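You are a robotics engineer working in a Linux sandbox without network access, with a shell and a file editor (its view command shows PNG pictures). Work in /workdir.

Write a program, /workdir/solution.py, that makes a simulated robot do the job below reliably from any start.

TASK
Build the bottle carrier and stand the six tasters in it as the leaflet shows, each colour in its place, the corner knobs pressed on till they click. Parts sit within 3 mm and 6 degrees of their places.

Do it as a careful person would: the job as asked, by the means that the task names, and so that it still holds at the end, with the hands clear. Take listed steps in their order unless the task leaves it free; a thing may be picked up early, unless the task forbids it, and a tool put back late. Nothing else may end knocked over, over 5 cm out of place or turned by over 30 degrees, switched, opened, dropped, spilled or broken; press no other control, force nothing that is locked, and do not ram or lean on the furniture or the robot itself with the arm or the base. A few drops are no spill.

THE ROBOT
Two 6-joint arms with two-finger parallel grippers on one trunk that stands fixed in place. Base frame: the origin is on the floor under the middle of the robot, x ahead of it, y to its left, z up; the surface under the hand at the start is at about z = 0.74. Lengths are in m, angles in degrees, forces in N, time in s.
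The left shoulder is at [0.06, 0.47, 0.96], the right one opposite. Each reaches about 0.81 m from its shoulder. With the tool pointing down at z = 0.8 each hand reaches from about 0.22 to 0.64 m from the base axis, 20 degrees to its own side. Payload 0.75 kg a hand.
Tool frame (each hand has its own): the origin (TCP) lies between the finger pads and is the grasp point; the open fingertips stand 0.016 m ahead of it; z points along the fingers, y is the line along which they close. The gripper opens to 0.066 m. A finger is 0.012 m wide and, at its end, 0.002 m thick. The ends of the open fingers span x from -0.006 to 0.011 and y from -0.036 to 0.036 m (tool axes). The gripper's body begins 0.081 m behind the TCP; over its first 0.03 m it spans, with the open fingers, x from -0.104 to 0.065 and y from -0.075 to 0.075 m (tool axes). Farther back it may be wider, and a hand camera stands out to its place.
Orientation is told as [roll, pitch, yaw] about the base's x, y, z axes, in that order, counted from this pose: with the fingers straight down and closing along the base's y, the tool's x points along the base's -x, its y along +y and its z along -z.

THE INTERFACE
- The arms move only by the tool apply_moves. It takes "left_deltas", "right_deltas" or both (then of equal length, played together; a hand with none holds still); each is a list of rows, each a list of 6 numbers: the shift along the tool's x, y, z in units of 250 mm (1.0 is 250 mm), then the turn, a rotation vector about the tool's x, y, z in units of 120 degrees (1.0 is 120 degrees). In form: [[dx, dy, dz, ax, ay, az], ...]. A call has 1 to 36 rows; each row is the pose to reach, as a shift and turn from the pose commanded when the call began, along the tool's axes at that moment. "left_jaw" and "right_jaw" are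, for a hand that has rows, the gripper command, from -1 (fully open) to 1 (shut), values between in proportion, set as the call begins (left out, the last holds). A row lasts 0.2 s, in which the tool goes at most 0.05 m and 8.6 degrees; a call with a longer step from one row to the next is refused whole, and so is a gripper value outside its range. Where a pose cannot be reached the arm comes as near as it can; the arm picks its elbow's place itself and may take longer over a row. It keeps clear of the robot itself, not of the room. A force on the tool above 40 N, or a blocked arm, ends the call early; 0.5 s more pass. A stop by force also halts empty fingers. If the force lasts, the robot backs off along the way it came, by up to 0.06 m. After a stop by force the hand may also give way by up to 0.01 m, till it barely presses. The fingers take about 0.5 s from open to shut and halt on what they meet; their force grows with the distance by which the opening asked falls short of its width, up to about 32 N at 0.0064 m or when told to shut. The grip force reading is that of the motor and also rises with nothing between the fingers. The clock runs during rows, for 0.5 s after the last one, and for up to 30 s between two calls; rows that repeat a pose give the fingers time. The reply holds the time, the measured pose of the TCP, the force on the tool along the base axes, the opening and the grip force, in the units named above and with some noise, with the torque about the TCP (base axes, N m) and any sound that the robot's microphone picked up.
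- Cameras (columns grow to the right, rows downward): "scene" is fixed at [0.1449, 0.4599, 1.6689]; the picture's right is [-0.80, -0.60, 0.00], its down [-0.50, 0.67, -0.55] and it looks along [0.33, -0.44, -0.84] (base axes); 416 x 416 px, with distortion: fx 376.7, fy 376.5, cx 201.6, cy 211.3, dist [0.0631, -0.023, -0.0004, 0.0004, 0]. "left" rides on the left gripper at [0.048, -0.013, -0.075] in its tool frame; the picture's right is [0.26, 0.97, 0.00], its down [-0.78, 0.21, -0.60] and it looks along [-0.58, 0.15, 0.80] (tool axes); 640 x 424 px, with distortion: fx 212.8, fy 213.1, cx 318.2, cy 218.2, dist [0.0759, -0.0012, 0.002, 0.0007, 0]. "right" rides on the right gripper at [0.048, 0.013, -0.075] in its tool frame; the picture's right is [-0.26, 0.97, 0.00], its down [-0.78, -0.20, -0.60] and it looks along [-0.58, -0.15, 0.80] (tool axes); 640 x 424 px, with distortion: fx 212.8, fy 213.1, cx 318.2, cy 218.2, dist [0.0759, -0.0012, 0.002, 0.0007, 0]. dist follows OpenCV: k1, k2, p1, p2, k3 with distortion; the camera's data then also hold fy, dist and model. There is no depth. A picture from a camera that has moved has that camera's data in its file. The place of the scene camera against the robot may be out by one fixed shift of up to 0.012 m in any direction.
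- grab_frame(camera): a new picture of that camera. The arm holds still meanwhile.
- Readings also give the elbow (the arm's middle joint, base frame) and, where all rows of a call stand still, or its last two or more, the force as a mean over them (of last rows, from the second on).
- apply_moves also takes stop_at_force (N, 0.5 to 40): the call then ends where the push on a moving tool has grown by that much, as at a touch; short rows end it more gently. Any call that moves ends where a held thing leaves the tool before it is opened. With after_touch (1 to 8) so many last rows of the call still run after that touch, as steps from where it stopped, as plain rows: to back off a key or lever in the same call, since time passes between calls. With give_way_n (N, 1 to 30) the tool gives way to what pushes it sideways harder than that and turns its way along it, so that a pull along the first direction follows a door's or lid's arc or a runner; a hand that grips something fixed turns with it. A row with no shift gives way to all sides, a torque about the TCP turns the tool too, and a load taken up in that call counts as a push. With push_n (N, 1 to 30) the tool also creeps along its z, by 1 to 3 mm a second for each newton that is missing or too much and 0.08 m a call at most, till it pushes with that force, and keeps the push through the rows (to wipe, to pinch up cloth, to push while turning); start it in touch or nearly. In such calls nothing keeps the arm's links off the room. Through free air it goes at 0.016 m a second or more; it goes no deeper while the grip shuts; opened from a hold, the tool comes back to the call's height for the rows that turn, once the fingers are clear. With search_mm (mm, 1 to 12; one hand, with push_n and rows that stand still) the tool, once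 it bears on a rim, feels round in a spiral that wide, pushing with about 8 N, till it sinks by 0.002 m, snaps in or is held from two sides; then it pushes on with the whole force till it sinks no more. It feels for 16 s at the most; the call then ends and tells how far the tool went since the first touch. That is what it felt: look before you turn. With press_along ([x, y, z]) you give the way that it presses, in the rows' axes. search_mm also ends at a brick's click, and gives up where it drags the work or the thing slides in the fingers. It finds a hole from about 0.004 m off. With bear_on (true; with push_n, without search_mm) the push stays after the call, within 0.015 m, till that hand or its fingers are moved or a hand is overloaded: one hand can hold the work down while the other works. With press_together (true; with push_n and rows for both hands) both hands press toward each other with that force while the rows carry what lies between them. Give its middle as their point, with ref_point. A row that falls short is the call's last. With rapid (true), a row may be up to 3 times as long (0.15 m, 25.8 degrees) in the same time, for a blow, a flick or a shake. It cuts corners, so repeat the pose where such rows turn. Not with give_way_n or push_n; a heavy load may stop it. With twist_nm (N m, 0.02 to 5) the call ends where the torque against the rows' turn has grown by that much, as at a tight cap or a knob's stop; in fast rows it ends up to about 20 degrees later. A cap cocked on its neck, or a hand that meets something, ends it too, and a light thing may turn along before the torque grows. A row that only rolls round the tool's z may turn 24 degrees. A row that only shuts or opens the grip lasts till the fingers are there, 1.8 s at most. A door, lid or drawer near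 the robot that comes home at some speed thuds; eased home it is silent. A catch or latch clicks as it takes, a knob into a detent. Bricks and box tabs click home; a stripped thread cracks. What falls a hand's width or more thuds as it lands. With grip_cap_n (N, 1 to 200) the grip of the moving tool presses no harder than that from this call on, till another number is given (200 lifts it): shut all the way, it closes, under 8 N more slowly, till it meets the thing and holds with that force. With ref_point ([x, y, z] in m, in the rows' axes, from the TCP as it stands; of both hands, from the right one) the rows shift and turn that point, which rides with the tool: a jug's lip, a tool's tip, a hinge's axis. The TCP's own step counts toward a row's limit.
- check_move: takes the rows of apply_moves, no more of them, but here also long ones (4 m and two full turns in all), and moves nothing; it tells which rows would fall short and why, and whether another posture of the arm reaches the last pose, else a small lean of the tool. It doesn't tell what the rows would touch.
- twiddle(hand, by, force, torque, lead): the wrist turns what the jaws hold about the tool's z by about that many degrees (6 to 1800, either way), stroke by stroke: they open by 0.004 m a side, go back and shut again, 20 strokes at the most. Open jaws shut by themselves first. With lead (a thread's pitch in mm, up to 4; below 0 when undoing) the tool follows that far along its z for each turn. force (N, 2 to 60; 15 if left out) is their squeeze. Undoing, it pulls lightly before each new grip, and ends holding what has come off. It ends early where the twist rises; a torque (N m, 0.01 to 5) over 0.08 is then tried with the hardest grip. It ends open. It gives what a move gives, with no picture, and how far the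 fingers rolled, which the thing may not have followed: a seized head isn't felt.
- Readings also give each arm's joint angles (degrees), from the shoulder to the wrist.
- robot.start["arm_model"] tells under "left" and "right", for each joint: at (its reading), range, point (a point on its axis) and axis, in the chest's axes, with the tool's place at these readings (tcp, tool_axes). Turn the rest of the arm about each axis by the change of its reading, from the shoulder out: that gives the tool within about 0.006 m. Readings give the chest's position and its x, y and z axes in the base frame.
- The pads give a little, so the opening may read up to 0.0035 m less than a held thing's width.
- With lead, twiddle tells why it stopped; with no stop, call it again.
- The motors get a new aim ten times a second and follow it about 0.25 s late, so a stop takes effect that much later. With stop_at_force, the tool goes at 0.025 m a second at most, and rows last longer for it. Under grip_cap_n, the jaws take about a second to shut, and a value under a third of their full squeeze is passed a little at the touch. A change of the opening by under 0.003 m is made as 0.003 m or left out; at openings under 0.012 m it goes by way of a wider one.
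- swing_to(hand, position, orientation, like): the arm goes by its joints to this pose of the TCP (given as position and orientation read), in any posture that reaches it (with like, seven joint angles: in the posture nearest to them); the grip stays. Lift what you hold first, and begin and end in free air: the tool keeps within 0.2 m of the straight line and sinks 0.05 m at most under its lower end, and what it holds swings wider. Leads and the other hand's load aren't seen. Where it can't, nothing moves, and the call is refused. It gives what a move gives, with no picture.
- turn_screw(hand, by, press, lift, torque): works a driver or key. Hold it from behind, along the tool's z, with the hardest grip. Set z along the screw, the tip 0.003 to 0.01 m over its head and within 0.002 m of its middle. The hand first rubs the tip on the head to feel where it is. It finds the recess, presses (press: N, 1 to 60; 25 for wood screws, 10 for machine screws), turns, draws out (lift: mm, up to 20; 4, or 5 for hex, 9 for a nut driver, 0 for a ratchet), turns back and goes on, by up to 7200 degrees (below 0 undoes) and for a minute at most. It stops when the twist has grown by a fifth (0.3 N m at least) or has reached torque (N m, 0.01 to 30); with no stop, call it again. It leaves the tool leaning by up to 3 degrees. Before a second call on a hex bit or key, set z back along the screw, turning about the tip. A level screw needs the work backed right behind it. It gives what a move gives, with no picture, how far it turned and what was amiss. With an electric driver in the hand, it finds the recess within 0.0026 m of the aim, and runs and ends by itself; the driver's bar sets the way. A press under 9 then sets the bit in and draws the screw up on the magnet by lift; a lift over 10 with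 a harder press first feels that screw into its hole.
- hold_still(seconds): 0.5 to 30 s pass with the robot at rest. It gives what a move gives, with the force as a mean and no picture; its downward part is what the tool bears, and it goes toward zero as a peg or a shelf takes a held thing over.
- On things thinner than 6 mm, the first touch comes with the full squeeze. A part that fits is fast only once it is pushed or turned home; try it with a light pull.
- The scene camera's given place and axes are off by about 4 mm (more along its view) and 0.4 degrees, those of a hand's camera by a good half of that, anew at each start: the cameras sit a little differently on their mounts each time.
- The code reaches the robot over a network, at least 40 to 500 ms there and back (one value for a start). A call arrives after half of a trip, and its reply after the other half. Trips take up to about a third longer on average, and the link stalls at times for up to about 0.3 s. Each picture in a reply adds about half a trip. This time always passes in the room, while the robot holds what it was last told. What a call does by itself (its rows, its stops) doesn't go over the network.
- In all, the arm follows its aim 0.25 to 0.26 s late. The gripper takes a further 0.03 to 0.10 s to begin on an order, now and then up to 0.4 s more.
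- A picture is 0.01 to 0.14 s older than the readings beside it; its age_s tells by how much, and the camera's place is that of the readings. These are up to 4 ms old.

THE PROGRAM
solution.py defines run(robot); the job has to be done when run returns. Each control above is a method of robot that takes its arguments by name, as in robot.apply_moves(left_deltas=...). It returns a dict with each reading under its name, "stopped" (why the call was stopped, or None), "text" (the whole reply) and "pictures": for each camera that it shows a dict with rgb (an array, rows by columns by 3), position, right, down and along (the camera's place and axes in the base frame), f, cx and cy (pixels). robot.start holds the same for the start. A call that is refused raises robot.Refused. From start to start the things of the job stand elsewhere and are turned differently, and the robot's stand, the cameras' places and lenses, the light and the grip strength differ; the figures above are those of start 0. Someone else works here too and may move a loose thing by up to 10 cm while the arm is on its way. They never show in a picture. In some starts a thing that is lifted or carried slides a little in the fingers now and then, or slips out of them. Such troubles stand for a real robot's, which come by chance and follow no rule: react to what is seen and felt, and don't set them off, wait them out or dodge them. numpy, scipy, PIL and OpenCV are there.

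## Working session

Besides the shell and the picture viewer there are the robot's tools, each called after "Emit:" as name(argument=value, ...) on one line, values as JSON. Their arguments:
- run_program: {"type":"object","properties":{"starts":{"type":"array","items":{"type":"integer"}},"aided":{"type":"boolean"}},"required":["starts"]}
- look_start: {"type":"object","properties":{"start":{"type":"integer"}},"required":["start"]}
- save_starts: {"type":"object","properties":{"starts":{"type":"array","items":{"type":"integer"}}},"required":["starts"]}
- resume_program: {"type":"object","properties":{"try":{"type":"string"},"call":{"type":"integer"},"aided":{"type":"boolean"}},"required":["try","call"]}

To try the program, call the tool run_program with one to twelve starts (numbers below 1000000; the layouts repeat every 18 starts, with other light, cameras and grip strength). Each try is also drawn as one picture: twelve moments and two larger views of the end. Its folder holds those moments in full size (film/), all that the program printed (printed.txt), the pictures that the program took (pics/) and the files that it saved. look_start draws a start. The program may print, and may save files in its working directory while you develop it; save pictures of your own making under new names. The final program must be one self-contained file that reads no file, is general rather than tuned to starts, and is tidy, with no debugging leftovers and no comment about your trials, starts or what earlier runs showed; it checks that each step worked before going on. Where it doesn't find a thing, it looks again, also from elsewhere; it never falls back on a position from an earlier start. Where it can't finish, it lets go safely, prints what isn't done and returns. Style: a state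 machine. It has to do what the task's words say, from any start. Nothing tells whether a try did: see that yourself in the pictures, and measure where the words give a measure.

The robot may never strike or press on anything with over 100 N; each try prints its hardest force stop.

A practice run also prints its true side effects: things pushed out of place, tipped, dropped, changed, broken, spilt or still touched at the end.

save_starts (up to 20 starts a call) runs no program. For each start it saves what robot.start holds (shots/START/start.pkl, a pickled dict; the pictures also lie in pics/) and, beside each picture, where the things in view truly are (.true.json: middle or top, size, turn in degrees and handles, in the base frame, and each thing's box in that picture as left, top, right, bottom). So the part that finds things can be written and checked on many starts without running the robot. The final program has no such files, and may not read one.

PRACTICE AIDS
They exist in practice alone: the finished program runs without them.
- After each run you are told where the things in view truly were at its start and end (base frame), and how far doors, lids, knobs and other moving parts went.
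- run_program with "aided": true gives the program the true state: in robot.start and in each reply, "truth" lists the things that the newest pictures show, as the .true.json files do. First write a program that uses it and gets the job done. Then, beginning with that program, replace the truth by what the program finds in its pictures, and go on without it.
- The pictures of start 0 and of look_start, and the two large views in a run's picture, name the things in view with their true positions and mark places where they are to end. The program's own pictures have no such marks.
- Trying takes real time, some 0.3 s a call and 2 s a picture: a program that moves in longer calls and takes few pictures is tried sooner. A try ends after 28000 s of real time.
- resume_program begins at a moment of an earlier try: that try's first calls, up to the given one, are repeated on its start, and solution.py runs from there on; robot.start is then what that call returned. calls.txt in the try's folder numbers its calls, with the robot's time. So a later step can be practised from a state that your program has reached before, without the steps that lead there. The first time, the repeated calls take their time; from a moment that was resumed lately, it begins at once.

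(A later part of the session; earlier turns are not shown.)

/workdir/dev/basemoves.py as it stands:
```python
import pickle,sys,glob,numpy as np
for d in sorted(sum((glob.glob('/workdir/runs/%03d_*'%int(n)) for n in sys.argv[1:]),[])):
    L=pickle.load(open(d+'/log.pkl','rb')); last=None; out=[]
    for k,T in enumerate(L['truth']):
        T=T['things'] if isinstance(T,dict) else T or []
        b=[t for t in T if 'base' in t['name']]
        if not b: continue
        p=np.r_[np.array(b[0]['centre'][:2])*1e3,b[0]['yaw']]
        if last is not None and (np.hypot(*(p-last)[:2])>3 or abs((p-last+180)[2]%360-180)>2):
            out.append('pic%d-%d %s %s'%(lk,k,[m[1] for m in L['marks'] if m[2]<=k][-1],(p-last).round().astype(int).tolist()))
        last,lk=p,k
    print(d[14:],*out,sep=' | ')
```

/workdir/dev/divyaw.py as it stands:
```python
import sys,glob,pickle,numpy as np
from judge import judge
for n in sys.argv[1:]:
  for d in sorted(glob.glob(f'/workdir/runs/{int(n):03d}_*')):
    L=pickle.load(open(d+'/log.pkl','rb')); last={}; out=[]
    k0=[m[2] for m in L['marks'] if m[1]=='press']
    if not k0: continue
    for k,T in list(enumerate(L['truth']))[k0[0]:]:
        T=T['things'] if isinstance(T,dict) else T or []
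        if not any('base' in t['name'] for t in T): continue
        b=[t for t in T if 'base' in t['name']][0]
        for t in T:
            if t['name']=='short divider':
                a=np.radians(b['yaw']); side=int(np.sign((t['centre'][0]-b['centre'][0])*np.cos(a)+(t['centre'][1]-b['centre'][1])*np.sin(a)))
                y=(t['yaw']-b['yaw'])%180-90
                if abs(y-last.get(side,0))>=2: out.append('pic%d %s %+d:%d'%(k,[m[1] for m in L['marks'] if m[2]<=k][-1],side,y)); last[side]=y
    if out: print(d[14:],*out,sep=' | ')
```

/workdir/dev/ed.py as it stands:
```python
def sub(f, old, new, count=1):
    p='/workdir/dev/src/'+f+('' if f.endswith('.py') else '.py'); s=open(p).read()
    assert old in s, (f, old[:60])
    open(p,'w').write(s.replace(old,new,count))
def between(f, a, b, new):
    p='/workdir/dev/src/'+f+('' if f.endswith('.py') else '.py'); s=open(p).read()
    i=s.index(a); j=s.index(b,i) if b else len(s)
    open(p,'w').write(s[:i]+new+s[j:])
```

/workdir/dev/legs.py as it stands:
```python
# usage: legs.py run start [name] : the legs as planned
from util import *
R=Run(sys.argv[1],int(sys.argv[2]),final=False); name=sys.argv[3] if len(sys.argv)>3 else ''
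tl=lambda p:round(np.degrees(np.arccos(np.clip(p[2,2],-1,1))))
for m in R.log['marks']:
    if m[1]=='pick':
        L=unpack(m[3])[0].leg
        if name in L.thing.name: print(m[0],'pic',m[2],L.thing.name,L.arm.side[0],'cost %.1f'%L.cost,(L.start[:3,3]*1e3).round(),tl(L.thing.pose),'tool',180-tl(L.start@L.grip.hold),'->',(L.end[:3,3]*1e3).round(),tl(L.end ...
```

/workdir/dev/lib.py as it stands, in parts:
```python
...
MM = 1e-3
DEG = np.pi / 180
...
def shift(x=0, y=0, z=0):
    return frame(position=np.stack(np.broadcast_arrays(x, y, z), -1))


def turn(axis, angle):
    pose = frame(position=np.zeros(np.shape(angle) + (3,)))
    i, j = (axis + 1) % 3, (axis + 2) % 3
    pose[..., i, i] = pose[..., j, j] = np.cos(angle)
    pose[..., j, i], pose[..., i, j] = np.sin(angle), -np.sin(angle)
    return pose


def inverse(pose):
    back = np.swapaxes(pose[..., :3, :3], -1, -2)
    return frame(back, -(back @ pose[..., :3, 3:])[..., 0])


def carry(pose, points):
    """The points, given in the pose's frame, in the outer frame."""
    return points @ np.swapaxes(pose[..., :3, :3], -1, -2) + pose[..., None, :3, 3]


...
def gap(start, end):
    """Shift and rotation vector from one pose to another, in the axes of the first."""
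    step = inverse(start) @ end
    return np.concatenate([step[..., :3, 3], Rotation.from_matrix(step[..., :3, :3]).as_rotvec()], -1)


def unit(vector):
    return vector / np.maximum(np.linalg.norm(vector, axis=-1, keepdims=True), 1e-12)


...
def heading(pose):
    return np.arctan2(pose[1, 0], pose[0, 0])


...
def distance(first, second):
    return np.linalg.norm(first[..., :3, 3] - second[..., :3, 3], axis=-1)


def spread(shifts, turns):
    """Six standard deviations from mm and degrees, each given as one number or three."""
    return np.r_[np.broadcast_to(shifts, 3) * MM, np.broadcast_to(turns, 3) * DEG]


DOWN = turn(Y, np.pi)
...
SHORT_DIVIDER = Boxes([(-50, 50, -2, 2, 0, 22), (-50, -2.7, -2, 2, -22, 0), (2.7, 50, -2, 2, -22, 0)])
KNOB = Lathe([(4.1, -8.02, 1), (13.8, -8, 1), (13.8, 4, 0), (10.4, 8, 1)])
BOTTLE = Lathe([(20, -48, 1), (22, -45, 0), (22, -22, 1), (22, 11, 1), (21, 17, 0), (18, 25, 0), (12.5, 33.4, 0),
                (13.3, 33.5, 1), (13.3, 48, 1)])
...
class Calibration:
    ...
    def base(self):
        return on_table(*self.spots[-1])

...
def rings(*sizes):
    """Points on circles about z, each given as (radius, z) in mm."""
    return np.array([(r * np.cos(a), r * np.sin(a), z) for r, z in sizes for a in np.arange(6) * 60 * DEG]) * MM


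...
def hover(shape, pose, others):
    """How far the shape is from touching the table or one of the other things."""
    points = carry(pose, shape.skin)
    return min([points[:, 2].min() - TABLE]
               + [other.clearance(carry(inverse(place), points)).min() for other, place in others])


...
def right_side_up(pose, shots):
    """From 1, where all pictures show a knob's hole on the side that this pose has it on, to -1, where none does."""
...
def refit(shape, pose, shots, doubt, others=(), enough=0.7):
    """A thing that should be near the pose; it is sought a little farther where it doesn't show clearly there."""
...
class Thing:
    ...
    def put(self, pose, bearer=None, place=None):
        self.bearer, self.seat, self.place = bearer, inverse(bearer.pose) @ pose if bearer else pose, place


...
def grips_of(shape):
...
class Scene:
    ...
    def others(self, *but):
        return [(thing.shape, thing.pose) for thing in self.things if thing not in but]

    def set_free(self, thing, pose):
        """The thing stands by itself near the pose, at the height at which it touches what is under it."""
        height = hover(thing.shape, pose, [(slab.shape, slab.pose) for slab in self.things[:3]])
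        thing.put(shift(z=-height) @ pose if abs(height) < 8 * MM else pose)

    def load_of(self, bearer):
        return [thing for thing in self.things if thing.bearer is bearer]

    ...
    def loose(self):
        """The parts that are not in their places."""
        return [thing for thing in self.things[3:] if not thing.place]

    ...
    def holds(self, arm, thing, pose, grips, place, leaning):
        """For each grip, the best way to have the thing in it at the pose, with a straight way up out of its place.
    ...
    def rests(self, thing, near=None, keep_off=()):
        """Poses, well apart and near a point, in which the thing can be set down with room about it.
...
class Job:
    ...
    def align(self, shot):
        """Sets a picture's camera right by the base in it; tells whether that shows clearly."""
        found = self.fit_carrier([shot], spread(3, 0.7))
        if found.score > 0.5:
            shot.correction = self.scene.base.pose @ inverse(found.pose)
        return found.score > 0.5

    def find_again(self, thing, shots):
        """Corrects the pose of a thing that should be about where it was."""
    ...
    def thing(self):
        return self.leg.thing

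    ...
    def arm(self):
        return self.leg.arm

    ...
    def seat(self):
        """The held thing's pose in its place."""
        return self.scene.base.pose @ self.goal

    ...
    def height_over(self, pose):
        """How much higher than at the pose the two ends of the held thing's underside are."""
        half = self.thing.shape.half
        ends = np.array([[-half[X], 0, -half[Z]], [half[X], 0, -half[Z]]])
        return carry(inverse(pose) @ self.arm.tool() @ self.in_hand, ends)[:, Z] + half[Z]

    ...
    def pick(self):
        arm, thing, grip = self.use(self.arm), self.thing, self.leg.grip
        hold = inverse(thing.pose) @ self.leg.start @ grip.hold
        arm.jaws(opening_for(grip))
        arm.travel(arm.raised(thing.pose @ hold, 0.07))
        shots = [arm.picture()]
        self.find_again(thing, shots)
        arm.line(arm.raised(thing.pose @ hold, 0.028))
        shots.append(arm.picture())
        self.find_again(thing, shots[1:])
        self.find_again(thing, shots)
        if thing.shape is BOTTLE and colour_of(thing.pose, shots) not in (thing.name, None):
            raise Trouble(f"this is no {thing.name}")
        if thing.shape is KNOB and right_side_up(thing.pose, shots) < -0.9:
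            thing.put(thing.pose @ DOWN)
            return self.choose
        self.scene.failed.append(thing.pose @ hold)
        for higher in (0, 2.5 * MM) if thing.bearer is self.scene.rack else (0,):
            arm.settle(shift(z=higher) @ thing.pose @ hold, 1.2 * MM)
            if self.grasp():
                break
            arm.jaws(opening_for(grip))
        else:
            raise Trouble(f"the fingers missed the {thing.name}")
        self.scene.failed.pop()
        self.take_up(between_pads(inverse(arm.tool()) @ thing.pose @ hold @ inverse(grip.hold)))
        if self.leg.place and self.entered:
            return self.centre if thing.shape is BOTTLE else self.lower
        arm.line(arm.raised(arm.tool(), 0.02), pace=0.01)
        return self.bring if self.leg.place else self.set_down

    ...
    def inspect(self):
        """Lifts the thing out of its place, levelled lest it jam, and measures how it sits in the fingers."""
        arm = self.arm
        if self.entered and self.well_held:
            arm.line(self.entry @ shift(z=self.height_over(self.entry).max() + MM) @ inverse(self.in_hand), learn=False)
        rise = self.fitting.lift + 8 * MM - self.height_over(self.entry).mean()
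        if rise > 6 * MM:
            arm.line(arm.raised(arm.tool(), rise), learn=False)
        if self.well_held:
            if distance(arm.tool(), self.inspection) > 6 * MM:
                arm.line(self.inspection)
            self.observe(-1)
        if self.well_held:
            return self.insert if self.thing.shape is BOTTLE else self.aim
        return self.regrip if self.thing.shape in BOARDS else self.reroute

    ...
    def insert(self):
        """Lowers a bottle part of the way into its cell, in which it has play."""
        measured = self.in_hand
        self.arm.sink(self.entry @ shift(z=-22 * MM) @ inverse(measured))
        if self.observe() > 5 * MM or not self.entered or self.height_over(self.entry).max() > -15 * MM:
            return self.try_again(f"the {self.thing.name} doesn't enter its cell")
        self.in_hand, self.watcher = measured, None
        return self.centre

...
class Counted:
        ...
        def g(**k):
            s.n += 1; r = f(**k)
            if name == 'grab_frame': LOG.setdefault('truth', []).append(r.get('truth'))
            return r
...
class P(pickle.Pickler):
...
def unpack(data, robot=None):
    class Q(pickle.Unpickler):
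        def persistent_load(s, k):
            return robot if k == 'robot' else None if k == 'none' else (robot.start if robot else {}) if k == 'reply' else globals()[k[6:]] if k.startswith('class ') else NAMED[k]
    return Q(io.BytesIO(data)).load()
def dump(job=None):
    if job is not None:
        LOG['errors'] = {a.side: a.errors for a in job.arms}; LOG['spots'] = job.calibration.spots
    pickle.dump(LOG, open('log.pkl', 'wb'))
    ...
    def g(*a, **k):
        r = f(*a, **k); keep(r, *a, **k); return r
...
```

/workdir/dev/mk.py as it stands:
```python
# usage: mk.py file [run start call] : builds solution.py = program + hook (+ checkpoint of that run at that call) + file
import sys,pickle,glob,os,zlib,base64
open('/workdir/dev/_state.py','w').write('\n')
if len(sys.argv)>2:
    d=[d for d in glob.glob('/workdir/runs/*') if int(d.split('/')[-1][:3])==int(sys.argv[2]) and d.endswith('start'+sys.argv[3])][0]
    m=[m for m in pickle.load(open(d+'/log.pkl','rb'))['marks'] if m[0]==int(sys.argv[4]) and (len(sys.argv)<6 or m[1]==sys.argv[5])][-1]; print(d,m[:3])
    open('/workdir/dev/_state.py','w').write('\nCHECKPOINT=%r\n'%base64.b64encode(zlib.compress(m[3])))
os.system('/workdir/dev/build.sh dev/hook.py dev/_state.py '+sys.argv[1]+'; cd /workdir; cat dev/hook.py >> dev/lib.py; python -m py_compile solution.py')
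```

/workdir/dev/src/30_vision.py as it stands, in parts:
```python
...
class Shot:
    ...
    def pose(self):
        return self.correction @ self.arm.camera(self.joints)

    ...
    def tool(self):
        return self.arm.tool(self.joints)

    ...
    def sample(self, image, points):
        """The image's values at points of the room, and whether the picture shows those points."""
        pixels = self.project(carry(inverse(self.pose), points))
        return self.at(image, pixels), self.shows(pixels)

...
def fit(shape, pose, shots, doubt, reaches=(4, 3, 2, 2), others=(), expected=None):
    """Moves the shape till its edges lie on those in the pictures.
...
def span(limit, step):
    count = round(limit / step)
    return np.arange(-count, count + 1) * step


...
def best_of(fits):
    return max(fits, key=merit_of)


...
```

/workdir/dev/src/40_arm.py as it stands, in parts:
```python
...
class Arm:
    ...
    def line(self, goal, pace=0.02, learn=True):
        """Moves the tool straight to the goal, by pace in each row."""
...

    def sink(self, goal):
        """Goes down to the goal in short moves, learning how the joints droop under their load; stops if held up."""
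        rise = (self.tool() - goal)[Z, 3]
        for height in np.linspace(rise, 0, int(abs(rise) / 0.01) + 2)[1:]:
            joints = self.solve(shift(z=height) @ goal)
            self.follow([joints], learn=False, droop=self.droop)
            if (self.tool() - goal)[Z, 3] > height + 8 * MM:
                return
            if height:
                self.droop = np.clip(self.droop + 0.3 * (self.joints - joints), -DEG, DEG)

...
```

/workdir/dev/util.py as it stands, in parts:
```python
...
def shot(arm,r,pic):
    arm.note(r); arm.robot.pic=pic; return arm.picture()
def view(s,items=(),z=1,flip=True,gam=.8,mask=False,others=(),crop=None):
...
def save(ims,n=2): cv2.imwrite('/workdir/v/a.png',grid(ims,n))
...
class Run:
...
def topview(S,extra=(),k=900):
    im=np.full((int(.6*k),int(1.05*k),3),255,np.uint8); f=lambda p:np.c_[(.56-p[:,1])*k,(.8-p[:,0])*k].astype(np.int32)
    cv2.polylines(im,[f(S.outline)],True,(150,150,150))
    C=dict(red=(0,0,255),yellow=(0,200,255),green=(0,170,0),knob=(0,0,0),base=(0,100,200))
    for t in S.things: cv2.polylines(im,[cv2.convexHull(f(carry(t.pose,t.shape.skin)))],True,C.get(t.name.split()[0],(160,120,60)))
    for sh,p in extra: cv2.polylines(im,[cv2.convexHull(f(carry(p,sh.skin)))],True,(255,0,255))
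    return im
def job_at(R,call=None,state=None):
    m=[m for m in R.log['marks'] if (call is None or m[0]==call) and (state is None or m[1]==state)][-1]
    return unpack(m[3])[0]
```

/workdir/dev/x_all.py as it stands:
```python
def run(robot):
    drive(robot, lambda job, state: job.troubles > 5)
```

```bash
cd /workdir/dev; cat > t_div.py <<'E'
from util import *
def yaws(J,shots):
    out=[]
    for t in J.scene.load_of(J.scene.base):
        if t.shape is SHORT_DIVIDER:
            o=J.scene.others(t)
            fits=[fit(t.shape,t.pose@turn(Z,a),shots,spread((.7,.5,.2),(.5,.2,2)),(3,2,2),o) for a in span(7.5*DEG,2.5*DEG)]
            f=best_of(fits); out.append((np.sign(t.seat[0,3]),gap(t.pose,f.pose)[5]/DEG,f.score,fits[3].score,f.count))
    return out
for a in sys.argv[1:]:
    run,st=a.split('/'); R=Run(run,st); M=R.log['marks']
    for i,m in enumerate(M[:-1]):
        if m[1]=='check' and M[i+1][1]=='choose':
            J=unpack(M[i+1][3])[0]
            if J.thing.shape is not BOTTLE: continue
            shots=[R[k] for k in range(m[2],M[i+1][2])]
            for s in shots: J.align(s)
            T=R.log['truth'][m[2]]; T=T['things'] if isinstance(T,dict) else T; b=[t for t in T if 'base' in t['name']][0]
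            tr={np.sign(carry(inverse(J.scene.base.pose),np.array([t['centre']]))[0,0]):(t['yaw']-b['yaw'])%180-90 for t in T if t['name']=='short divider'}
            print(a,m[2],*['| %+d %5.1f (%s) %.2f %.2f %d'%(s,y,tr.get(s),sc,s0,n) for s,y,sc,s0,n in sorted(yaws(J,shots))])
E
OMP_NUM_THREADS=1 python t_div.py 47/87 45/65 47/76 45/60
```

```text
47/87 218 | -1   1.7 (0.0) 0.55 0.55 204 | +1   0.0 (0.0) 0.78 0.78 247
47/87 227 | -1   0.9 (1.0) 0.66 0.66 175 | +1   0.9 (0.0) 0.70 0.70 197
47/87 236 | -1   0.5 (1.0) 0.48 0.48 87 | +1   0.4 (0.0) 0.70 0.70 180
47/87 245 | -1  -3.4 (1.0) 0.63 0.47 127 | +1   0.8 (0.0) 0.83 0.83 147
47/87 254 | -1   0.3 (1.0) 0.77 0.77 96 | +1  -1.1 (-1.0) 0.87 0.74 145
47/87 263 | -1  -0.2 (1.0) 0.46 0.46 46 | +1  -4.7 (-5.0) 0.71 0.37 222
47/87 278 | -1   0.7 (0.0) 0.64 0.64 79 | +1  -5.7 (-5.0) 0.69 0.51 93
45/65 218 | -1   0.4 (0.0) 0.78 0.76 182 | +1  -0.3 (0.0) 0.90 0.90 231
45/65 245 | -1   2.0 (1.0) 0.69 0.67 206 | +1  -2.4 (-4.0) 0.79 0.79 183
45/65 250 | -1   1.8 (1.0) 0.85 0.76 172 | +1  -3.1 (-4.0) 0.76 0.71 107
45/65 265 | -1   2.2 (1.0) 0.49 0.45 69 | +1  -2.6 (-3.0) 0.75 0.71 167
45/65 274 | -1   2.2 (1.0) 0.73 0.62 61 | +1  -2.2 (-3.0) 0.86 0.86 106
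45/65 279 | -1   1.0 (1.0) 0.72 0.72 97 | +1  -2.0 (-3.0) 0.79 0.79 115
45/65 288 | -1  -0.4 (0.0) 0.67 0.67 135 | +1  -2.8 (-3.0) 0.63 0.61 41
45/65 309 | -1   2.9 (0.0) 0.44 0.44 68 | +1  -2.7 (-3.0) 0.65 0.55 142
45/65 314 | -1   0.3 (0.0) 0.57 0.57 41 | +1  -2.0 (-3.0) 0.65 0.48 149
47/76 262 | -1   0.4 (0.0) 0.93 0.93 262 | +1   0.6 (0.0) 0.89 0.89 163
47/76 271 | -1   2.8 (2.0) 0.91 0.90 169 | +1   0.7 (0.0) 0.80 0.80 190
47/76 280 | -1   2.9 (2.0) 0.78 0.67 181 | +1   8.2 (0.0) 0.66 0.72 61
47/76 289 | -1   6.5 (1.0) 0.98 0.89 31 | +1   0.2 (0.0) 0.89 0.84 167
47/76 298 | -1   1.8 (1.0) 0.84 0.81 36 | +1   0.6 (None) 0.62 0.62 123
47/76 319 | -1   2.2 (1.0) 0.80 0.83 38 | +1   1.2 (0.0) 0.85 0.85 35
45/60 223 | -1   0.0 (0.0) 0.90 0.90 254 | +1  -0.5 (0.0) 0.91 0.91 146
45/60 232 | -1   0.6 (0.0) 0.64 0.64 234 | +1   0.7 (0.0) 0.73 0.71 280
45/60 241 | -1   0.3 (0.0) 0.87 0.87 147 | +1  -2.3 (-2.0) 0.68 0.58 162
45/60 271 | -1  -0.2 (0.0) 0.73 0.73 147 | +1  -1.4 (-2.0) 0.75 0.65 41
45/60 276 | -1   0.2 (0.0) 0.79 0.79 202 | +1  -1.1 (-2.0) 0.85 0.83 103
45/60 285 | -1  -8.0 (-2.0) 0.70 0.44 30 | +1  -2.7 (-2.0) 0.76 0.75 167
45/60 294 | -1  -0.8 (-1.0) 0.85 0.85 109 | +1  -7.8 (-2.0) 0.70 0.68 20
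45/60 302 | -1   0.1 (0.0) 0.82 0.82 110 | +1  -4.7 (-2.0) 0.76 0.63 20
45/60 323 | -1   5.2 (0.0) 0.80 0.74 21 | +1  -2.0 (-2.0) 0.83 0.77 30
```

```bash
cd /workdir/dev; grep -A14 "^\[839 check" ../runs/047_start87/said.txt | cut -c1-150; python legs.py 47 87 red; for d in ../runs/04[4567]*; do echo -n "${d:8} "; grep -E "^\[.*bottle" $d/said.txt | awk '{print $2}' | tr '\n' ' ' | sed 's/choose pick bring inspect insert centre check/./g; s/choose pick set_down/s/g; s/choose pick centre check/c/g; s/choose pick bring inspect insert/(/g'; echo; done | cut -c1-250
```

```text
[839 check red bottle r pic254]
  seated 0.57 [ 2.  -0.2  0.2 -0.   0.  -0. ]
[847 choose red bottle r pic256]
[847 pick red bottle l pic256]
  find_again pic256 0.81 229 [-0.7  0.3  0.7  0.1  0.4  0.2]
  find_again pic257 0.80 226 [-0.2 -0.2  0.4  0.1  0.2 -0.1]
  find_again pic257 0.83 450 [ 0.1 -0.   0.5  0.   0.1  0. ]
[858 bring red bottle l pic258]
[860 inspect red bottle l pic258]
  pic258 n863 [ 2.2  3.9 85.7  1.  -0.4  0.3] W0.78 B0.88 [ 0.3 -0.1 -0.4] H0.79  F -5.2 T dz-1 t1
[863 insert red bottle l pic260]
  pic260 n870 [-2.2  0.6 39.8 -0.   0.1 -0.1] W0.78 B0.87 [-0.2  0.  -0. ] H0.79  F -4.2 T dz-2 t1
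[870 centre red bottle l pic262]
  pic262 n875 [ 0.5 -0.6  5.9  0.   0.   0.2]  B0.83 [ 0.5  0.  -0. ] H0.70  F -2.3 T dz-2 t0
[878 check red bottle l pic263]
671 pic 211 red bottle r cost 3.2 [ 467. -354.  798.] 0 tool 16 -> [311.  84. 802.] 0 tool 16 PLACE
810 pic 247 red bottle r cost 2.8 [ 339. -283.  797.] 0 tool 8 -> [408.  18. 802.] 0 tool 8 PLACE
847 pic 256 red bottle l cost 2.5 [407.  16. 802.] 0 tool 0 -> [408.  18. 802.] 0 tool 0 PLACE
044_start44 pick set_down choose place_base place_base . . c ( centre inspect insert centre check ( inspect insert centre check c s . s s . choose finish 
044_start49 pick bring inspect insert centre check . ( inspect insert centre check c . c s recover survey take_stock s s . s s choose pick bring recover survey take_stock . choose finish 
044_start50 
044_start51 pick bring inspect insert centre check . . . . s . choose finish 
044_start53 pick set_down s . . . . ( inspect insert centre check c s s . choose finish 
045_start50 pick bring inspect insert centre check . c s s . . c s s . s s . choose pick centre inspect insert centre inspect insert centre check choose finish 
045_start59 pick bring inspect insert centre check . s . . . . choose finish 
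045_start60 pick bring inspect insert centre check . . choose pick bring recover survey take_stock . c . . choose pick centre inspect insert centre check s s . choose finish 
045_start65 pick set_down . ( inspect insert inspect recover reroute bring inspect insert inspect insert inspect insert centre check c s . . c . ( inspect insert centre inspect insert centre inspect insert inspect insert centre check c choose finish 
045_start74 pick bring inspect insert centre check . . . . . choose finish 
046_start79 pick bring inspect insert centre check . . . . . choose finish 
046_start81 pick bring inspect insert centre check c s . . . . s s . choose finish 
046_start82 pick set_down s . . . choose pick recover survey take_stock . . ( centre inspect insert centre inspect insert centre check choose finish 
046_start84 pick set_down s . . s . . . s . choose finish 
046_start90 pick bring inspect insert centre check ( inspect insert centre check c . . . . choose finish 
047_start76 pick bring inspect insert centre check . . . . s s . choose finish 
047_start80 pick set_down choose place_base place_base s s choose recover survey take_stock . . . . s . s s . choose finish 
047_start85 pick bring inspect insert centre check . . . s s . s s . choose finish 
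047_start87 pick bring inspect insert centre check . . . . . s . choose finish 
047_start88 pick bring inspect insert centre check . . . . . choose finish 
```

```bash
cd /workdir/dev; grep -A14 "^\[617 pick" ../runs/047_start80/said.txt | cut -c1-120;  grep -A24 "^\[713 pick" ../runs/047_start80/said.txt | cut -c1-120; python legs.py 47 80 green | head -3; cat > t_k.py <<'E'
from util import *
R=Run(47,80); ims=[]
for call,pics in ((640,(205,206,207,208,209)),(713,(224,225))):
    J=job_at(R,call,'pick'); t=J.thing
    for k in pics: ims.append(view(R[k],[(KNOB,t.pose)],z=3,crop=(200,200),gam=.5)); print(k,right_side_up(t.pose,[R[k]]),end='; ')
save(ims,7)
E
OMP_NUM_THREADS=1 python t_k.py
```

```text
[617 pick knob r pic202]
  find_again pic202 0.88 79 [ 1.1 -0.6 -2.2 -2.3  0.4 -0. ]
  find_again pic203 0.95 76 [-0.4  0.2 -0.1 -0.3 -0.2 -0. ]
  find_again pic203 0.90 156 [ 0.7 -0.1 -0.2 -0.3 -0.1 -0. ]
[628 set_down knob r pic204]
  find_again pic207 0.95 264 [ 0.   0.  -0.1 -0.4  0.9  0. ]
[640 choose knob r pic208]
[640 pick knob r pic208]
  find_again pic208 1.00 90 [-0.2 -0.4 -1.1 -0.3  0.1 -0. ]
  find_again pic209 0.83 90 [ 0.1  0.1  0.8 -0.3  0.5 -0. ]
  find_again pic209 0.85 180 [-0.1 -0.1  0.1  0.1 -0.1  0. ]
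[645 choose knob r pic210]
[645 pick knob r pic210]
  find_again pic210 0.80 90 [ 0.4 -0.5 -1.  -0.   0.5 -0. ]
  find_again pic211 0.80 91 [-0.1  0.1 -0.   0.1 -0.1 -0. ]
[713 pick knob r pic224]
  find_again pic224 0.81 66 [ 0.1  0.4  2.4  1.6 -0.9  0. ]
  find_again pic225 0.79 76 [0.  0.2 0.  0.8 0.1 0. ]
  find_again pic225 0.78 145 [-0.  -0.1  0.3 -0.6 -0.5  0. ]
[718 choose knob r pic226]
[718 pick yellow bottle r pic226]
  find_again pic226 0.66 209 [-0.2 -0.8  1.9  0.4 -0.  -0. ]
  find_again pic227 0.78 237 [-0.8 -0.9 -0.6 -0.8  0.5  0. ]
  find_again pic227 0.80 457 [ 0.1  0.   0.2 -0.1 -0.1  0. ]
[726 set_down yellow bottle r pic228]
  find_again pic231 0.76 800 [-0.1  0.7 -1.3 -0.4  1.   0. ]
[739 choose yellow bottle r pic232]
[739 pick green bottle r pic232]
  find_again pic232 0.63 241 [ 0.6  0.5  0.   0.2  0.3 -0. ]
  find_again pic233 0.57 246 [-0.4 -0.  -0.   0.1  0.3  0. ]
  find_again pic233 0.60 483 [ 0.2  0.  -0.  -0.   0.2  0. ]
[747 set_down green bottle r pic234]
  find_again pic237 0.70 841 [-0.9  0.2 -1.4  0.2  1.3  0. ]
[759 choose green bottle r pic238]
TROUBLE choose there is no way to bring a knob to its place
[759 recover green bottle r pic238]
[767 survey green bottle r pic238]
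[803 take_stock green bottle r pic255]
[808 choose green bottle r pic257]
[808 pick knob r pic257]
69 pic 31 green bottle r cost 2.5 [420. -55. 765.] 87 tool 3 -> [ 400. -260.  772.] 90 tool 6 
739 pic 232 green bottle r cost 2.5 [ 402. -259.  771.] 90 tool 3 -> [430. -80. 762.] 90 tool 3 
920 pic 283 green bottle r cost 4.2 [ 582. -251.  797.] 0 tool 24 -> [417.  72. 802.] 0 tool 24 PLACE
205 1.0; 206 1.0; 207 1.0; 208 -1.0; 209 -1.0; 224 -1.0; 225 -1.0; 
```

View /workdir/v/a.png

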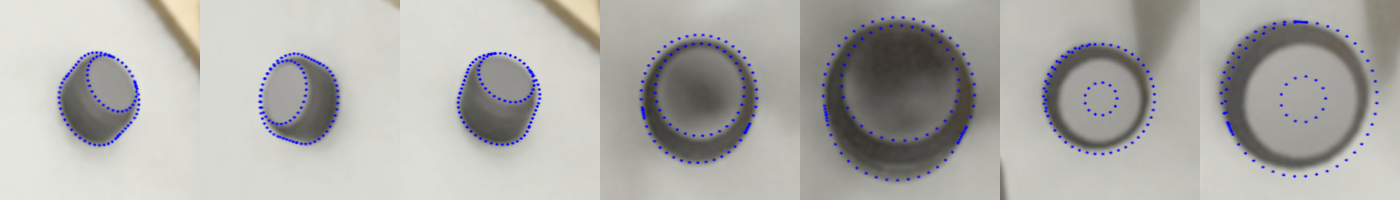

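```bash
cd /workdir/dev; cat > t_hole.py <<'E'
from util import *
def ratio(pose,shot,a,b):
    facing = unit(shot.pose[:3, 3] - pose[:3, 3]) @ pose[:3, Z]
    face = np.sign(facing) * KNOB.half[Z] / MM
    light, shown = shot.sample(shot.light, carry(pose, rings((a, face), (b, face))))
    return (np.sign(facing), light[:6].mean()/np.median(light[6:].mean(1))) if shown.all() and abs(facing)>.4 else (0,np.nan)
rows=[]
for d in sorted(glob.glob('/workdir/runs/04[1-7]_*')):
    run,st=d[14:17],d.split('start')[1]
    try: R=Run(run,st)
    except Exception: continue
    M=R.log['marks']
    for i,m in enumerate(M[:-1]):
        if m[1]=='pick' and M[i+1][2]-m[2]>=2:
            try: J=unpack(m[3])[0]
            except Exception: continue
            t=J.thing
            if t.shape is not KNOB: continue
            shots=[R[m[2]],R[m[2]+1]]; o=J.scene.others(t); dbt=spread(3,(2,2,.01))
            f=refit(KNOB,t.pose,shots,dbt,o,.6); g=fit(KNOB,f.pose@DOWN,shots,dbt,(5,3,2,2),o)
            r=[ratio(f.pose,s,*ab) for ab in((1,8),(2.4,5.8)) for s in shots]
            rows.append((f'{run}/{st}',m[2],r[0][0],[x[1] for x in r],f.score,g.score))
pickle.dump(rows,open('/tmp/hole.pkl','wb'))
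top=[r for r in rows if r[2]>0]; bot=[r for r in rows if r[2]<0]
print(len(top),len(bot),len(rows))
for r in sorted(top,key=lambda r:np.nanmax(r[3][:2]))[:7]+bot: print(r[0],r[1],r[2],np.round(r[3],2),'%.2f %.2f'%r[4:])
print(np.percentile([r[4]-r[5] for r in top],[0,2,10,50]))
E
OMP_NUM_THREADS=1 timeout 570 python t_hole.py 2>&1 | grep -v Warn
```

```text
141 3 154
047/80 208 1.0 [0.19 0.36 0.39 0.93] 0.84 0.76
045/60 202 1.0 [0.69 0.41 0.83 0.77] 0.89 0.73
044/44 172 1.0 [0.61 0.74 0.8  0.96] 0.87 0.78
045/50 168 1.0 [0.47 0.76 0.85 1.03] 0.86 0.81
046/81 174 1.0 [0.61 0.77 0.91 0.94] 0.87 0.81
047/88 183 1.0 [0.46 0.79 0.71 0.8 ] 0.84 0.81
041/70 211 1.0 [0.8  0.7  1.04 0.73] 0.84 0.83
041/66 214 -1.0 [0.   0.   0.   0.11] 0.76 0.38
046/84 190 -1.0 [0.   0.   0.   0.33] 0.77 0.46
047/80 224 -1.0 [1.11 1.06 1.03 1.02] 0.77 0.89
[-0.12 -0.05  0.    0.09]
```

```bash
cd /workdir/dev; cp -r src /tmp/src_047; cat > e_tmp.py <<'E'
from ed import *
sub('80_job','''        self.find_again(thing, shots)
        if thing.shape is BOTTLE and colour_of''','''        found = self.find_again(thing, shots)
        if thing.shape is BOTTLE and colour_of''')
sub('80_job','''            thing.put(thing.pose @ DOWN)
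            return self.choose
''','''            flipped = fit(KNOB, thing.pose @ DOWN, shots, spread(3, (2, 2, 0.01)), others=self.scene.others(thing))
            if flipped.score > found.score:
                self.scene.set_free(thing, flipped.pose)
                return self.choose
''')
sub('80_job','''        if self.leg.place and self.entered:
            return self.centre if thing.shape is BOTTLE else self.lower
''','''        if self.leg.place and thing.shape is BOTTLE and distance(thing.pose, self.seat) < 8 * MM:
            self.goal = self.goal @ turn(Z, heading(inverse(self.seat) @ arm.tool() @ self.in_hand))
            return self.centre
        if self.leg.place and thing.shape is not BOTTLE and self.entered:
            return self.lower
''')
sub('80_job','''        if self.entered and self.well_held:
            arm.line(self.entry @ shift(z=self.height_over(self.entry).max() + MM) @ inverse(self.in_hand), learn=False)
''','''        if self.entered and self.well_held:
            if self.thing.shape is BOTTLE:
                arm.creep(self.entry @ inverse(self.in_hand))
            else:
                level = self.entry @ shift(z=self.height_over(self.entry).max() + MM)
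                arm.line(level @ inverse(self.in_hand), learn=False)
''')
sub('80_job','arm.sink(','arm.creep(',9)
sub('40_arm','''    def sink(self, goal):
        """Goes down to the goal in short moves, learning how the joints droop under their load; stops if held up."""''','''    def creep(self, goal):
        """Goes up or down to the goal in short moves, learning how the joints droop; stops if it is held up."""''')
E
python e_tmp.py; grep -n "sink\|creep" src/*.py hook.py | cut -c1-140; cd ..; python dev/mk.py dev/x_all.py
```

```text
src/40_arm.py:188:    def creep(self, goal):
src/80_job.py:491:                arm.creep(self.entry @ inverse(self.in_hand))
src/80_job.py:551:        self.arm.creep(self.entry @ shift(z=-22 * MM) @ inverse(measured))
src/80_job.py:560:            self.arm.creep(shift(z=3 * MM) @ self.seat @ inverse(self.in_hand))
```

Emit:
run_program(starts=[91,93,86,89,78], aided=true)

```text
start 91: the program ran to its end; ended at 2298 s after 999 calls; force stops 0; side effects: none; picture: runs/048_start91/film.png
truly, at the start (base frame, m): carrier base middle [0.396, 0.096, 0.782], turned 20.0 degrees; side slat middle [0.313, 0.336, 0.765], turned -78.0 degrees; side slat middle [0.348, 0.343, 0.765], turned -78.0 degrees; side slat middle [0.383, 0.351, 0.765], turned -78.0 degrees; side slat middle [0.419, 0.358, 0.765], turned -78.0 degrees; long divider middle [0.454, 0.365, 0.772], turned -78.0 degrees; short divider middle [0.489, 0.373, 0.772], turned -78.0 degrees; short divider middle [0.524, 0.38, 0.772], turned -78.0 degrees; end board middle [0.56, 0.387, 0.78], turned -78.0 degrees; end board middle [0.595, 0.395, 0.78], turned -78.0 degrees; berry taster bottle middle [0.497, -0.108, 0.798], turned 0.0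 degrees; ginger taster bottle middle [0.308, -0.264, 0.788], turned -125.0 degrees; lime taster bottle middle [0.568, -0.29, 0.798], turned 174.0 degrees; lime taster bottle middle [0.423, -0.142, 0.798], turned -147.0 degrees; ginger taster bottle middle [0.66, -0.122, 0.762], turned 90.0 degrees; berry taster bottle middle [0.29, -0.091, 0.788], turned -156.0 degrees
truly, at the end (base frame, m): carrier base middle [0.36, 0.049, 0.782], turned 5.0 degrees; side slat middle [0.355, 0.103, 0.769], turned 5.0 degrees; side slat middle [0.365, -0.005, 0.769], turned 5.0 degrees; side slat middle [0.355, 0.103, 0.799], turned 5.0 degrees; side slat middle [0.365, -0.005, 0.799], turned 5.0 degrees; long divider middle [0.361, 0.05, 0.776], turned 5.0 degrees; short divider middle [0.334, 0.047, 0.776], turned 94.0 degrees; short divider middle [0.387, 0.052, 0.776], turned 95.0 degrees; end board middle [0.28, 0.041, 0.784], turned -85.0 degrees; end board middle [0.441, 0.056, 0.784], turned 95.0 degrees; berry taster bottle middle [0.306, 0.071, 0.802], turned 60.0 degrees; ginger taster bottle middle [0.358, 0.076, 0.802], turned -80.0 degrees; lime taster bottle middle [0.31, 0.018, 0.802], turned 173.0 degrees; lime taster bottle middle [0.411, 0.08, 0.802], turned -102.0 degrees; ginger taster bottle middle [0.363, 0.023, 0.802], turned -173.0 degrees; berry taster bottle middle [0.416, 0.028, 0.802], turned -171.0 degrees

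start 93: the program ran to its end; ended at 2597 s after 1112 calls; force stops 0; side effects: none; picture: runs/048_start93/film.png
truly, at the start (base frame, m): carrier base middle [0.478, 0.111, 0.782], turned 82.0 degrees; side slat middle [0.297, 0.428, 0.765], turned -90.0 degrees; side slat middle [0.333, 0.428, 0.765], turned -90.0 degrees; side slat middle [0.369, 0.428, 0.765], turned -90.0 degrees; side slat middle [0.405, 0.428, 0.765], turned -90.0 degrees; long divider middle [0.441, 0.428, 0.772], turned -90.0 degrees; short divider middle [0.477, 0.428, 0.772], turned -90.0 degrees; short divider middle [0.513, 0.428, 0.772], turned -90.0 degrees; end board middle [0.549, 0.428, 0.78], turned -90.0 degrees; end board middle [0.585, 0.428, 0.78], turned -90.0 degrees; berry taster bottle middle [0.623, -0.148, 0.788], turned 156.0 degrees; ginger taster bottle middle [0.308, -0.072, 0.788], turned -98.0 degrees; lime taster bottle middle [0.417, -0.075, 0.798], turned -34.0 degrees; lime taster bottle middle [0.557, 0.03, 0.762], turned -180.0 degrees; ginger taster bottle middle [0.543, -0.243, 0.798], turned 0.0 degrees; berry taster bottle middle [0.465, -0.239, 0.798], turned 103.0 degrees
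truly, at the end (base frame, m): carrier base middle [0.344, 0.06, 0.782], turned 74.0 degrees; side slat middle [0.292, 0.074, 0.769], turned -106.0 degrees; side slat middle [0.396, 0.045, 0.799], turned -106.0 degrees; side slat middle [0.292, 0.075, 0.799], turned -106.0 degrees; long divider middle [0.344, 0.059, 0.776], turned -106.0 degrees; short divider middle [0.351, 0.085, 0.776], turned 163.0 degrees; short divider middle [0.337, 0.034, 0.776], turned 164.0 degrees; end board middle [0.366, 0.137, 0.784], turned -16.0 degrees; end board middle [0.322, -0.018, 0.784], turned -16.0 degrees; berry taster bottle middle [0.383, 0.102, 0.802], turned -160.0 degrees; ginger taster bottle middle [0.37, 0.053, 0.802], turned 22.0 degrees; lime taster bottle middle [0.355, 0.001, 0.802], turned -33.0 degrees; lime taster bottle middle [0.333, 0.117, 0.802], turned -100.0 degrees; ginger taster bottle middle [0.319, 0.069, 0.802], turned -89.0 degrees; berry taster bottle middle [0.305, 0.018, 0.802], turned 104.0 degrees; corner knob middle [0.421, 0.125, 0.823], turned -98.0 degrees

start 86: the program ran to its end; ended at 3238 s after 1319 calls; force stops 0; side effects: none; picture: runs/048_start86/film.png
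truly, at the start (base frame, m): carrier base middle [0.45, 0.026, 0.782], turned 68.0 degrees; side slat middle [0.301, 0.32, 0.765], turned -87.0 degrees; side slat middle [0.337, 0.322, 0.765], turned -87.0 degrees; side slat middle [0.373, 0.324, 0.765], turned -87.0 degrees; side slat middle [0.409, 0.326, 0.765], turned -87.0 degrees; long divider middle [0.445, 0.328, 0.772], turned -87.0 degrees; short divider middle [0.481, 0.33, 0.772], turned -87.0 degrees; short divider middle [0.517, 0.332, 0.772], turned -87.0 degrees; end board middle [0.553, 0.334, 0.78], turned -87.0 degrees; end board middle [0.589, 0.336, 0.78], turned -87.0 degrees; berry taster bottle middle [0.29, -0.114, 0.762], turned -128.0 degrees; ginger taster bottle middle [0.292, -0.372, 0.788], turned 59.0 degrees; lime taster bottle middle [0.692, -0.28, 0.762], turned -90.0 degrees; lime taster bottle middle [0.418, -0.231, 0.798], turned 130.0 degrees; ginger taster bottle middle [0.538, -0.342, 0.798], turned -34.0 degrees; berry taster bottle middle [0.276, -0.208, 0.762], turned 93.0 degrees
truly, at the end (base frame, m): carrier base middle [0.362, 0.033, 0.782], turned 61.0 degrees; side slat middle [0.409, 0.007, 0.769], turned -119.0 degrees; side slat middle [0.315, 0.059, 0.769], turned -119.0 degrees; side slat middle [0.409, 0.007, 0.799], turned -119.0 degrees; side slat middle [0.314, 0.06, 0.799], turned -119.0 degrees; long divider middle [0.362, 0.034, 0.776], turned -119.0 degrees; short divider middle [0.375, 0.056, 0.776], turned -30.0 degrees; short divider middle [0.349, 0.011, 0.776], turned -31.0 degrees; end board middle [0.401, 0.104, 0.784], turned -29.0 degrees; end board middle [0.323, -0.038, 0.784], turned -29.0 degrees; berry taster bottle middle [0.41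, 0.067, 0.802], turned -124.0 degrees; ginger taster bottle middle [0.338, 0.046, 0.802], turned 104.0 degrees; lime taster bottle middle [0.375, -0.107, 0.762], turned -69.0 degrees; lime taster bottle middle [0.361, -0.026, 0.802], turned 130.0 degrees; ginger taster bottle middle [0.385, 0.02, 0.802], turned 26.0 degrees; berry taster bottle middle [0.313, 0.0, 0.802], turned 59.0 degrees
set_down: the right arm didn't get there: stopped in row 6 (right hand): the held thing left the tool; the commanded pose is now the measured one
bring: the left arm didn't get there: stopped in row 5 (left hand): the held thing left the tool; the commanded pose is now the measured one
choose: there is no way to bring a green bottle to its place
choose: there is no way to bring a green bottle to its place
choose: there is no way to bring a green bottle to its place
choose: there is no way to bring a green bottle to its place

start 89: the program ran to its end; ended at 2364 s after 1081 calls; force stops 0; side effects: none; picture: runs/048_start89/film.png
truly, at the start (base frame, m): carrier base middle [0.49, 0.146, 0.782], turned -134.0 degrees; side slat middle [0.315, 0.374, 0.765], turned -88.0 degrees; side slat middle [0.351, 0.375, 0.765], turned -88.0 degrees; side slat middle [0.387, 0.377, 0.765], turned -88.0 degrees; side slat middle [0.423, 0.378, 0.765], turned -88.0 degrees; long divider middle [0.459, 0.38, 0.772], turned -88.0 degrees; short divider middle [0.495, 0.381, 0.772], turned -88.0 degrees; short divider middle [0.531, 0.382, 0.772], turned -88.0 degrees; end board middle [0.567, 0.384, 0.78], turned -88.0 degrees; end board middle [0.603, 0.385, 0.78], turned -88.0 degrees; berry taster bottle middle [0.535, -0.257, 0.798], turned -56.0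 degrees; ginger taster bottle middle [0.461, -0.327, 0.798], turned -25.0 degrees; lime taster bottle middle [0.301, -0.335, 0.788], turned 91.0 degrees; lime taster bottle middle [0.578, -0.108, 0.798], turned -80.0 degrees; ginger taster bottle middle [0.625, -0.287, 0.788], turned -156.0 degrees; berry taster bottle middle [0.258, -0.211, 0.762], turned -88.0 degrees
truly, at the end (base frame, m): carrier base middle [0.36, 0.059, 0.782], turned -118.0 degrees; side slat middle [0.312, 0.085, 0.769], turned -118.0 degrees; side slat middle [0.408, 0.034, 0.799], turned -118.0 degrees; side slat middle [0.312, 0.086, 0.799], turned -118.0 degrees; long divider middle [0.36, 0.059, 0.776], turned -118.0 degrees; short divider middle [0.372, 0.082, 0.776], turned -26.0 degrees; end board middle [0.398, 0.13, 0.784], turned -28.0 degrees; end board middle [0.322, -0.012, 0.784], turned -28.0 degrees; berry taster bottle middle [0.408, 0.094, 0.802], turned 169.0 degrees; ginger taster bottle middle [0.383, 0.047, 0.802], turned 5.0 degrees; lime taster bottle middle [0.358, 0.0, 0.802], turned 91.0 degrees; lime taster bottle middle [0.361, 0.119, 0.802], turned -20.0 degrees; ginger taster bottle middle [0.337, 0.072, 0.802], turned -125.0 degrees; berry taster bottle middle [0.312, 0.026, 0.802], turned 100.0 degrees; corner knob middle [0.45, 0.106, 0.823], turned -160.0 degrees; corner knob middle [0.349, 0.16, 0.823], turned -21.0 degrees

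start 78: the program ran to its end; ended at 3217 s after 1180 calls; force stops 0; side effects: none; picture: runs/048_start78/film.png
truly, at the start (base frame, m): carrier base middle [0.473, 0.071, 0.782], turned 55.0 degrees; side slat middle [0.308, 0.323, 0.765], turned -81.0 degrees; side slat middle [0.344, 0.329, 0.765], turned -81.0 degrees; side slat middle [0.379, 0.335, 0.765], turned -81.0 degrees; side slat middle [0.415, 0.34, 0.765], turned -81.0 degrees; long divider middle [0.45, 0.346, 0.772], turned -81.0 degrees; short divider middle [0.486, 0.352, 0.772], turned -81.0 degrees; short divider middle [0.521, 0.357, 0.772], turned -81.0 degrees; end board middle [0.557, 0.363, 0.78], turned -81.0 degrees; end board middle [0.593, 0.369, 0.78], turned -81.0 degrees; berry taster bottle middle [0.579, -0.24, 0.798], turned -154.0 degrees; ginger taster bottle middle [0.41, -0.283, 0.798], turned -90.0 degrees; lime taster bottle middle [0.51, -0.31, 0.798], turned -168.0 degrees; lime taster bottle middle [0.305, -0.102, 0.788], turned -56.0 degrees; ginger taster bottle middle [0.397, -0.216, 0.798], turned 40.0 degrees; berry taster bottle middle [0.463, -0.215, 0.798], turned 0.0 degrees
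truly, at the end (base frame, m): carrier base middle [0.363, 0.051, 0.782], turned 63.0 degrees; side slat middle [0.411, 0.027, 0.769], turned -117.0 degrees; side slat middle [0.315, 0.077, 0.769], turned -117.0 degrees; side slat middle [0.411, 0.027, 0.799], turned -117.0 degrees; side slat middle [0.315, 0.076, 0.799], turned -117.0 degrees; long divider middle [0.363, 0.051, 0.776], turned -118.0 degrees; short divider middle [0.351, 0.028, 0.776], turned 152.0 degrees; short divider middle [0.375, 0.074, 0.776], turned 148.0 degrees; end board middle [0.401, 0.122, 0.784], turned -27.0 degrees; end board middle [0.326, -0.02, 0.784], turned -27.0 degrees; berry taster bottle middle [0.412, 0.087, 0.802], turned -4.0 degrees; ginger taster bottle middle [0.34, 0.064, 0.802], turned 135.0 degrees; lime taster bottle middle [0.363, -0.007, 0.802], turned -168.0 degrees; lime taster bottle middle [0.365, 0.111, 0.802], turned 49.0 degrees; ginger taster bottle middle [0.386, 0.039, 0.802], turned 51.0 degrees; berry taster bottle middle [0.316, 0.016, 0.802], turned 0.0 degrees
pick: something is in the right hand's way
pick: the knob isn't where it was
```

```bash
cd /workdir/dev; python judge.py 48 | head -5; python divyaw.py 48; python basemoves.py 48 | sed 's/| pic[0-9]*-[0-9]* place_base \[[^]]*\]//g' | grep "|"; for d in ../runs/048*; do echo -n " " $(grep -c "SOUND.*snap" $d/said.txt)/$(grep -c "SOUND.*thud" $d/said.txt); done; echo; python legs.py 48 86 bottle; grep -B1 -A1 TROUBLE ../runs/048_start86/said.txt | cut -c1-100 | head -16; cat > t_r.py <<'E'
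from util import *
R=Run(48,86); m=[m for m in R.log['marks'] if m[1]=='choose'][-1]; J=unpack(m[3])[0]; S=J.scene
t=S.loose[0]; print(t.name,t.pose[:3,3],t.pose[:3,2],hover(BOTTLE,t.pose,S.others(t)))
cv2.imwrite('/workdir/v/a.png',topview(S,[(BOTTLE,p) for p in S.rests(t)[:16]]))
G=grips_of(BOTTLE)
for a in J.arms: print(a.side,np.array([h.cost for h in S.holds(a,t,t.pose,G,None,False)]).round(1))
E
OMP_NUM_THREADS=1 sh -c './build.sh; cat hook.py >> lib.py; python t_r.py'
```

```text
048_start78 15 [('short di', [-0.3, -0.3, 0.2], -5.0, 0)]
048_start86 15 [('lime tas', [-63.6, -53.0, -39.8], 0, 90)]
048_start89 15 []
048_start91 15 []
048_start93 15 []
048_start78 | pic341 centre +1:-5
048_start86 | pic293 centre -1:-2
048_start89 | pic272 centre -1:-2 | pic289 centre -1:-5 | pic296 insert -1:2 | pic329 centre +1:-4
048_start93 | pic251 centre -1:2 | pic281 insert -1:0 | pic283 centre -1:-2 | pic293 check -1:0
048_start86  | pic213-214 aim [-1, -6, 0]
  4/0  4/0  4/0  4/0  4/0
701 pic 222 green bottle r cost 2.5 [ 419. -231.  797.] 0 tool 0 -> [359. -26. 801.] 0 tool 0 PLACE
736 pic 231 yellow bottle r cost 2.7 [ 539. -342.  798.] 0 tool 8 -> [385.  20. 801.] 0 tool 8 PLACE
775 pic 240 yellow bottle l cost 2.5 [383.  18. 802.] 0 tool 0 -> [385.  20. 801.] 0 tool 0 PLACE
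799 pic 245 red bottle r cost 11.6 [ 289. -114.  762.] 92 tool 1 -> [460. -95. 762.] 90 tool 3 
824 pic 251 red bottle r cost 9.1 [460. -93. 762.] 91 tool 43 -> [ 295. -110.  788.] 0 tool 48 
846 pic 257 red bottle l cost 3.2 [ 298. -110.  788.] 1 tool 16 -> [411.  66. 801.] 0 tool 16 PLACE
885 pic 266 yellow bottle r cost 2.7 [ 293. -372.  788.] 1 tool 8 -> [340.  46. 801.] 0 tool 8 PLACE
921 pic 275 red bottle r cost 10.8 [ 277. -207.  762.] 92 tool 1 -> [ 310. -140.  762.] 90 tool 3 
943 pic 281 red bottle r cost 8.2 [ 309. -139.  763.] 89 tool 41 -> [ 310. -140.  788.] 0 tool 48 
965 pic 287 red bottle r cost 2.5 [ 310. -142.  788.] 1 tool 0 -> [314.  -0. 801.] 0 tool 0 PLACE
999 pic 296 green bottle r cost 14.0 [ 694. -280.  762.] 90 tool 30 -> [ 400. -200.  772.] 90 tool 30 
1024 pic 302 green bottle r cost 10.0 [ 401. -198.  771.] 90 tool 42 -> [ 310. -140.  788.] 0 tool 48 
1085 pic 323 green bottle r cost 10.0 [ 381. -179.  771.] 91 tool 43 -> [ 310. -140.  788.] 0 tool 48 
1111 pic 329 green bottle l cost 4.2 [ 311. -138.  788.] 1 tool 24 -> [365.  92. 802.] 0 tool 24 PLACE
[1033 set_down green bottle r pic304]
TROUBLE set_down the right arm didn't get there: stopped in row 6 (right hand): the held thing left 
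[1034 recover green bottle r pic304]
--
[1124 bring green bottle l pic331]
TROUBLE bring the left arm didn't get there: stopped in row 5 (left hand): the held thing left the t
[1125 recover green bottle l pic331]
--
[1175 choose green bottle l pic350]
TROUBLE choose there is no way to bring a green bottle to its place
[1175 recover green bottle l pic350]
--
[1223 choose green bottle l pic369]
TROUBLE choose there is no way to bring a green bottle to its place
[1223 recover green bottle l pic369]
--
green bottle [ 0.38 -0.11  0.76] [ 0.93  0.37 -0.01] 0.0
left [inf inf inf inf inf inf inf inf inf inf inf inf inf inf inf inf inf inf inf inf inf inf inf inf inf inf inf inf inf inf inf inf inf inf inf]
right [inf inf inf inf inf inf inf inf inf inf inf inf inf inf inf inf inf inf inf inf inf inf inf inf inf inf inf inf inf inf inf inf inf inf inf]
```

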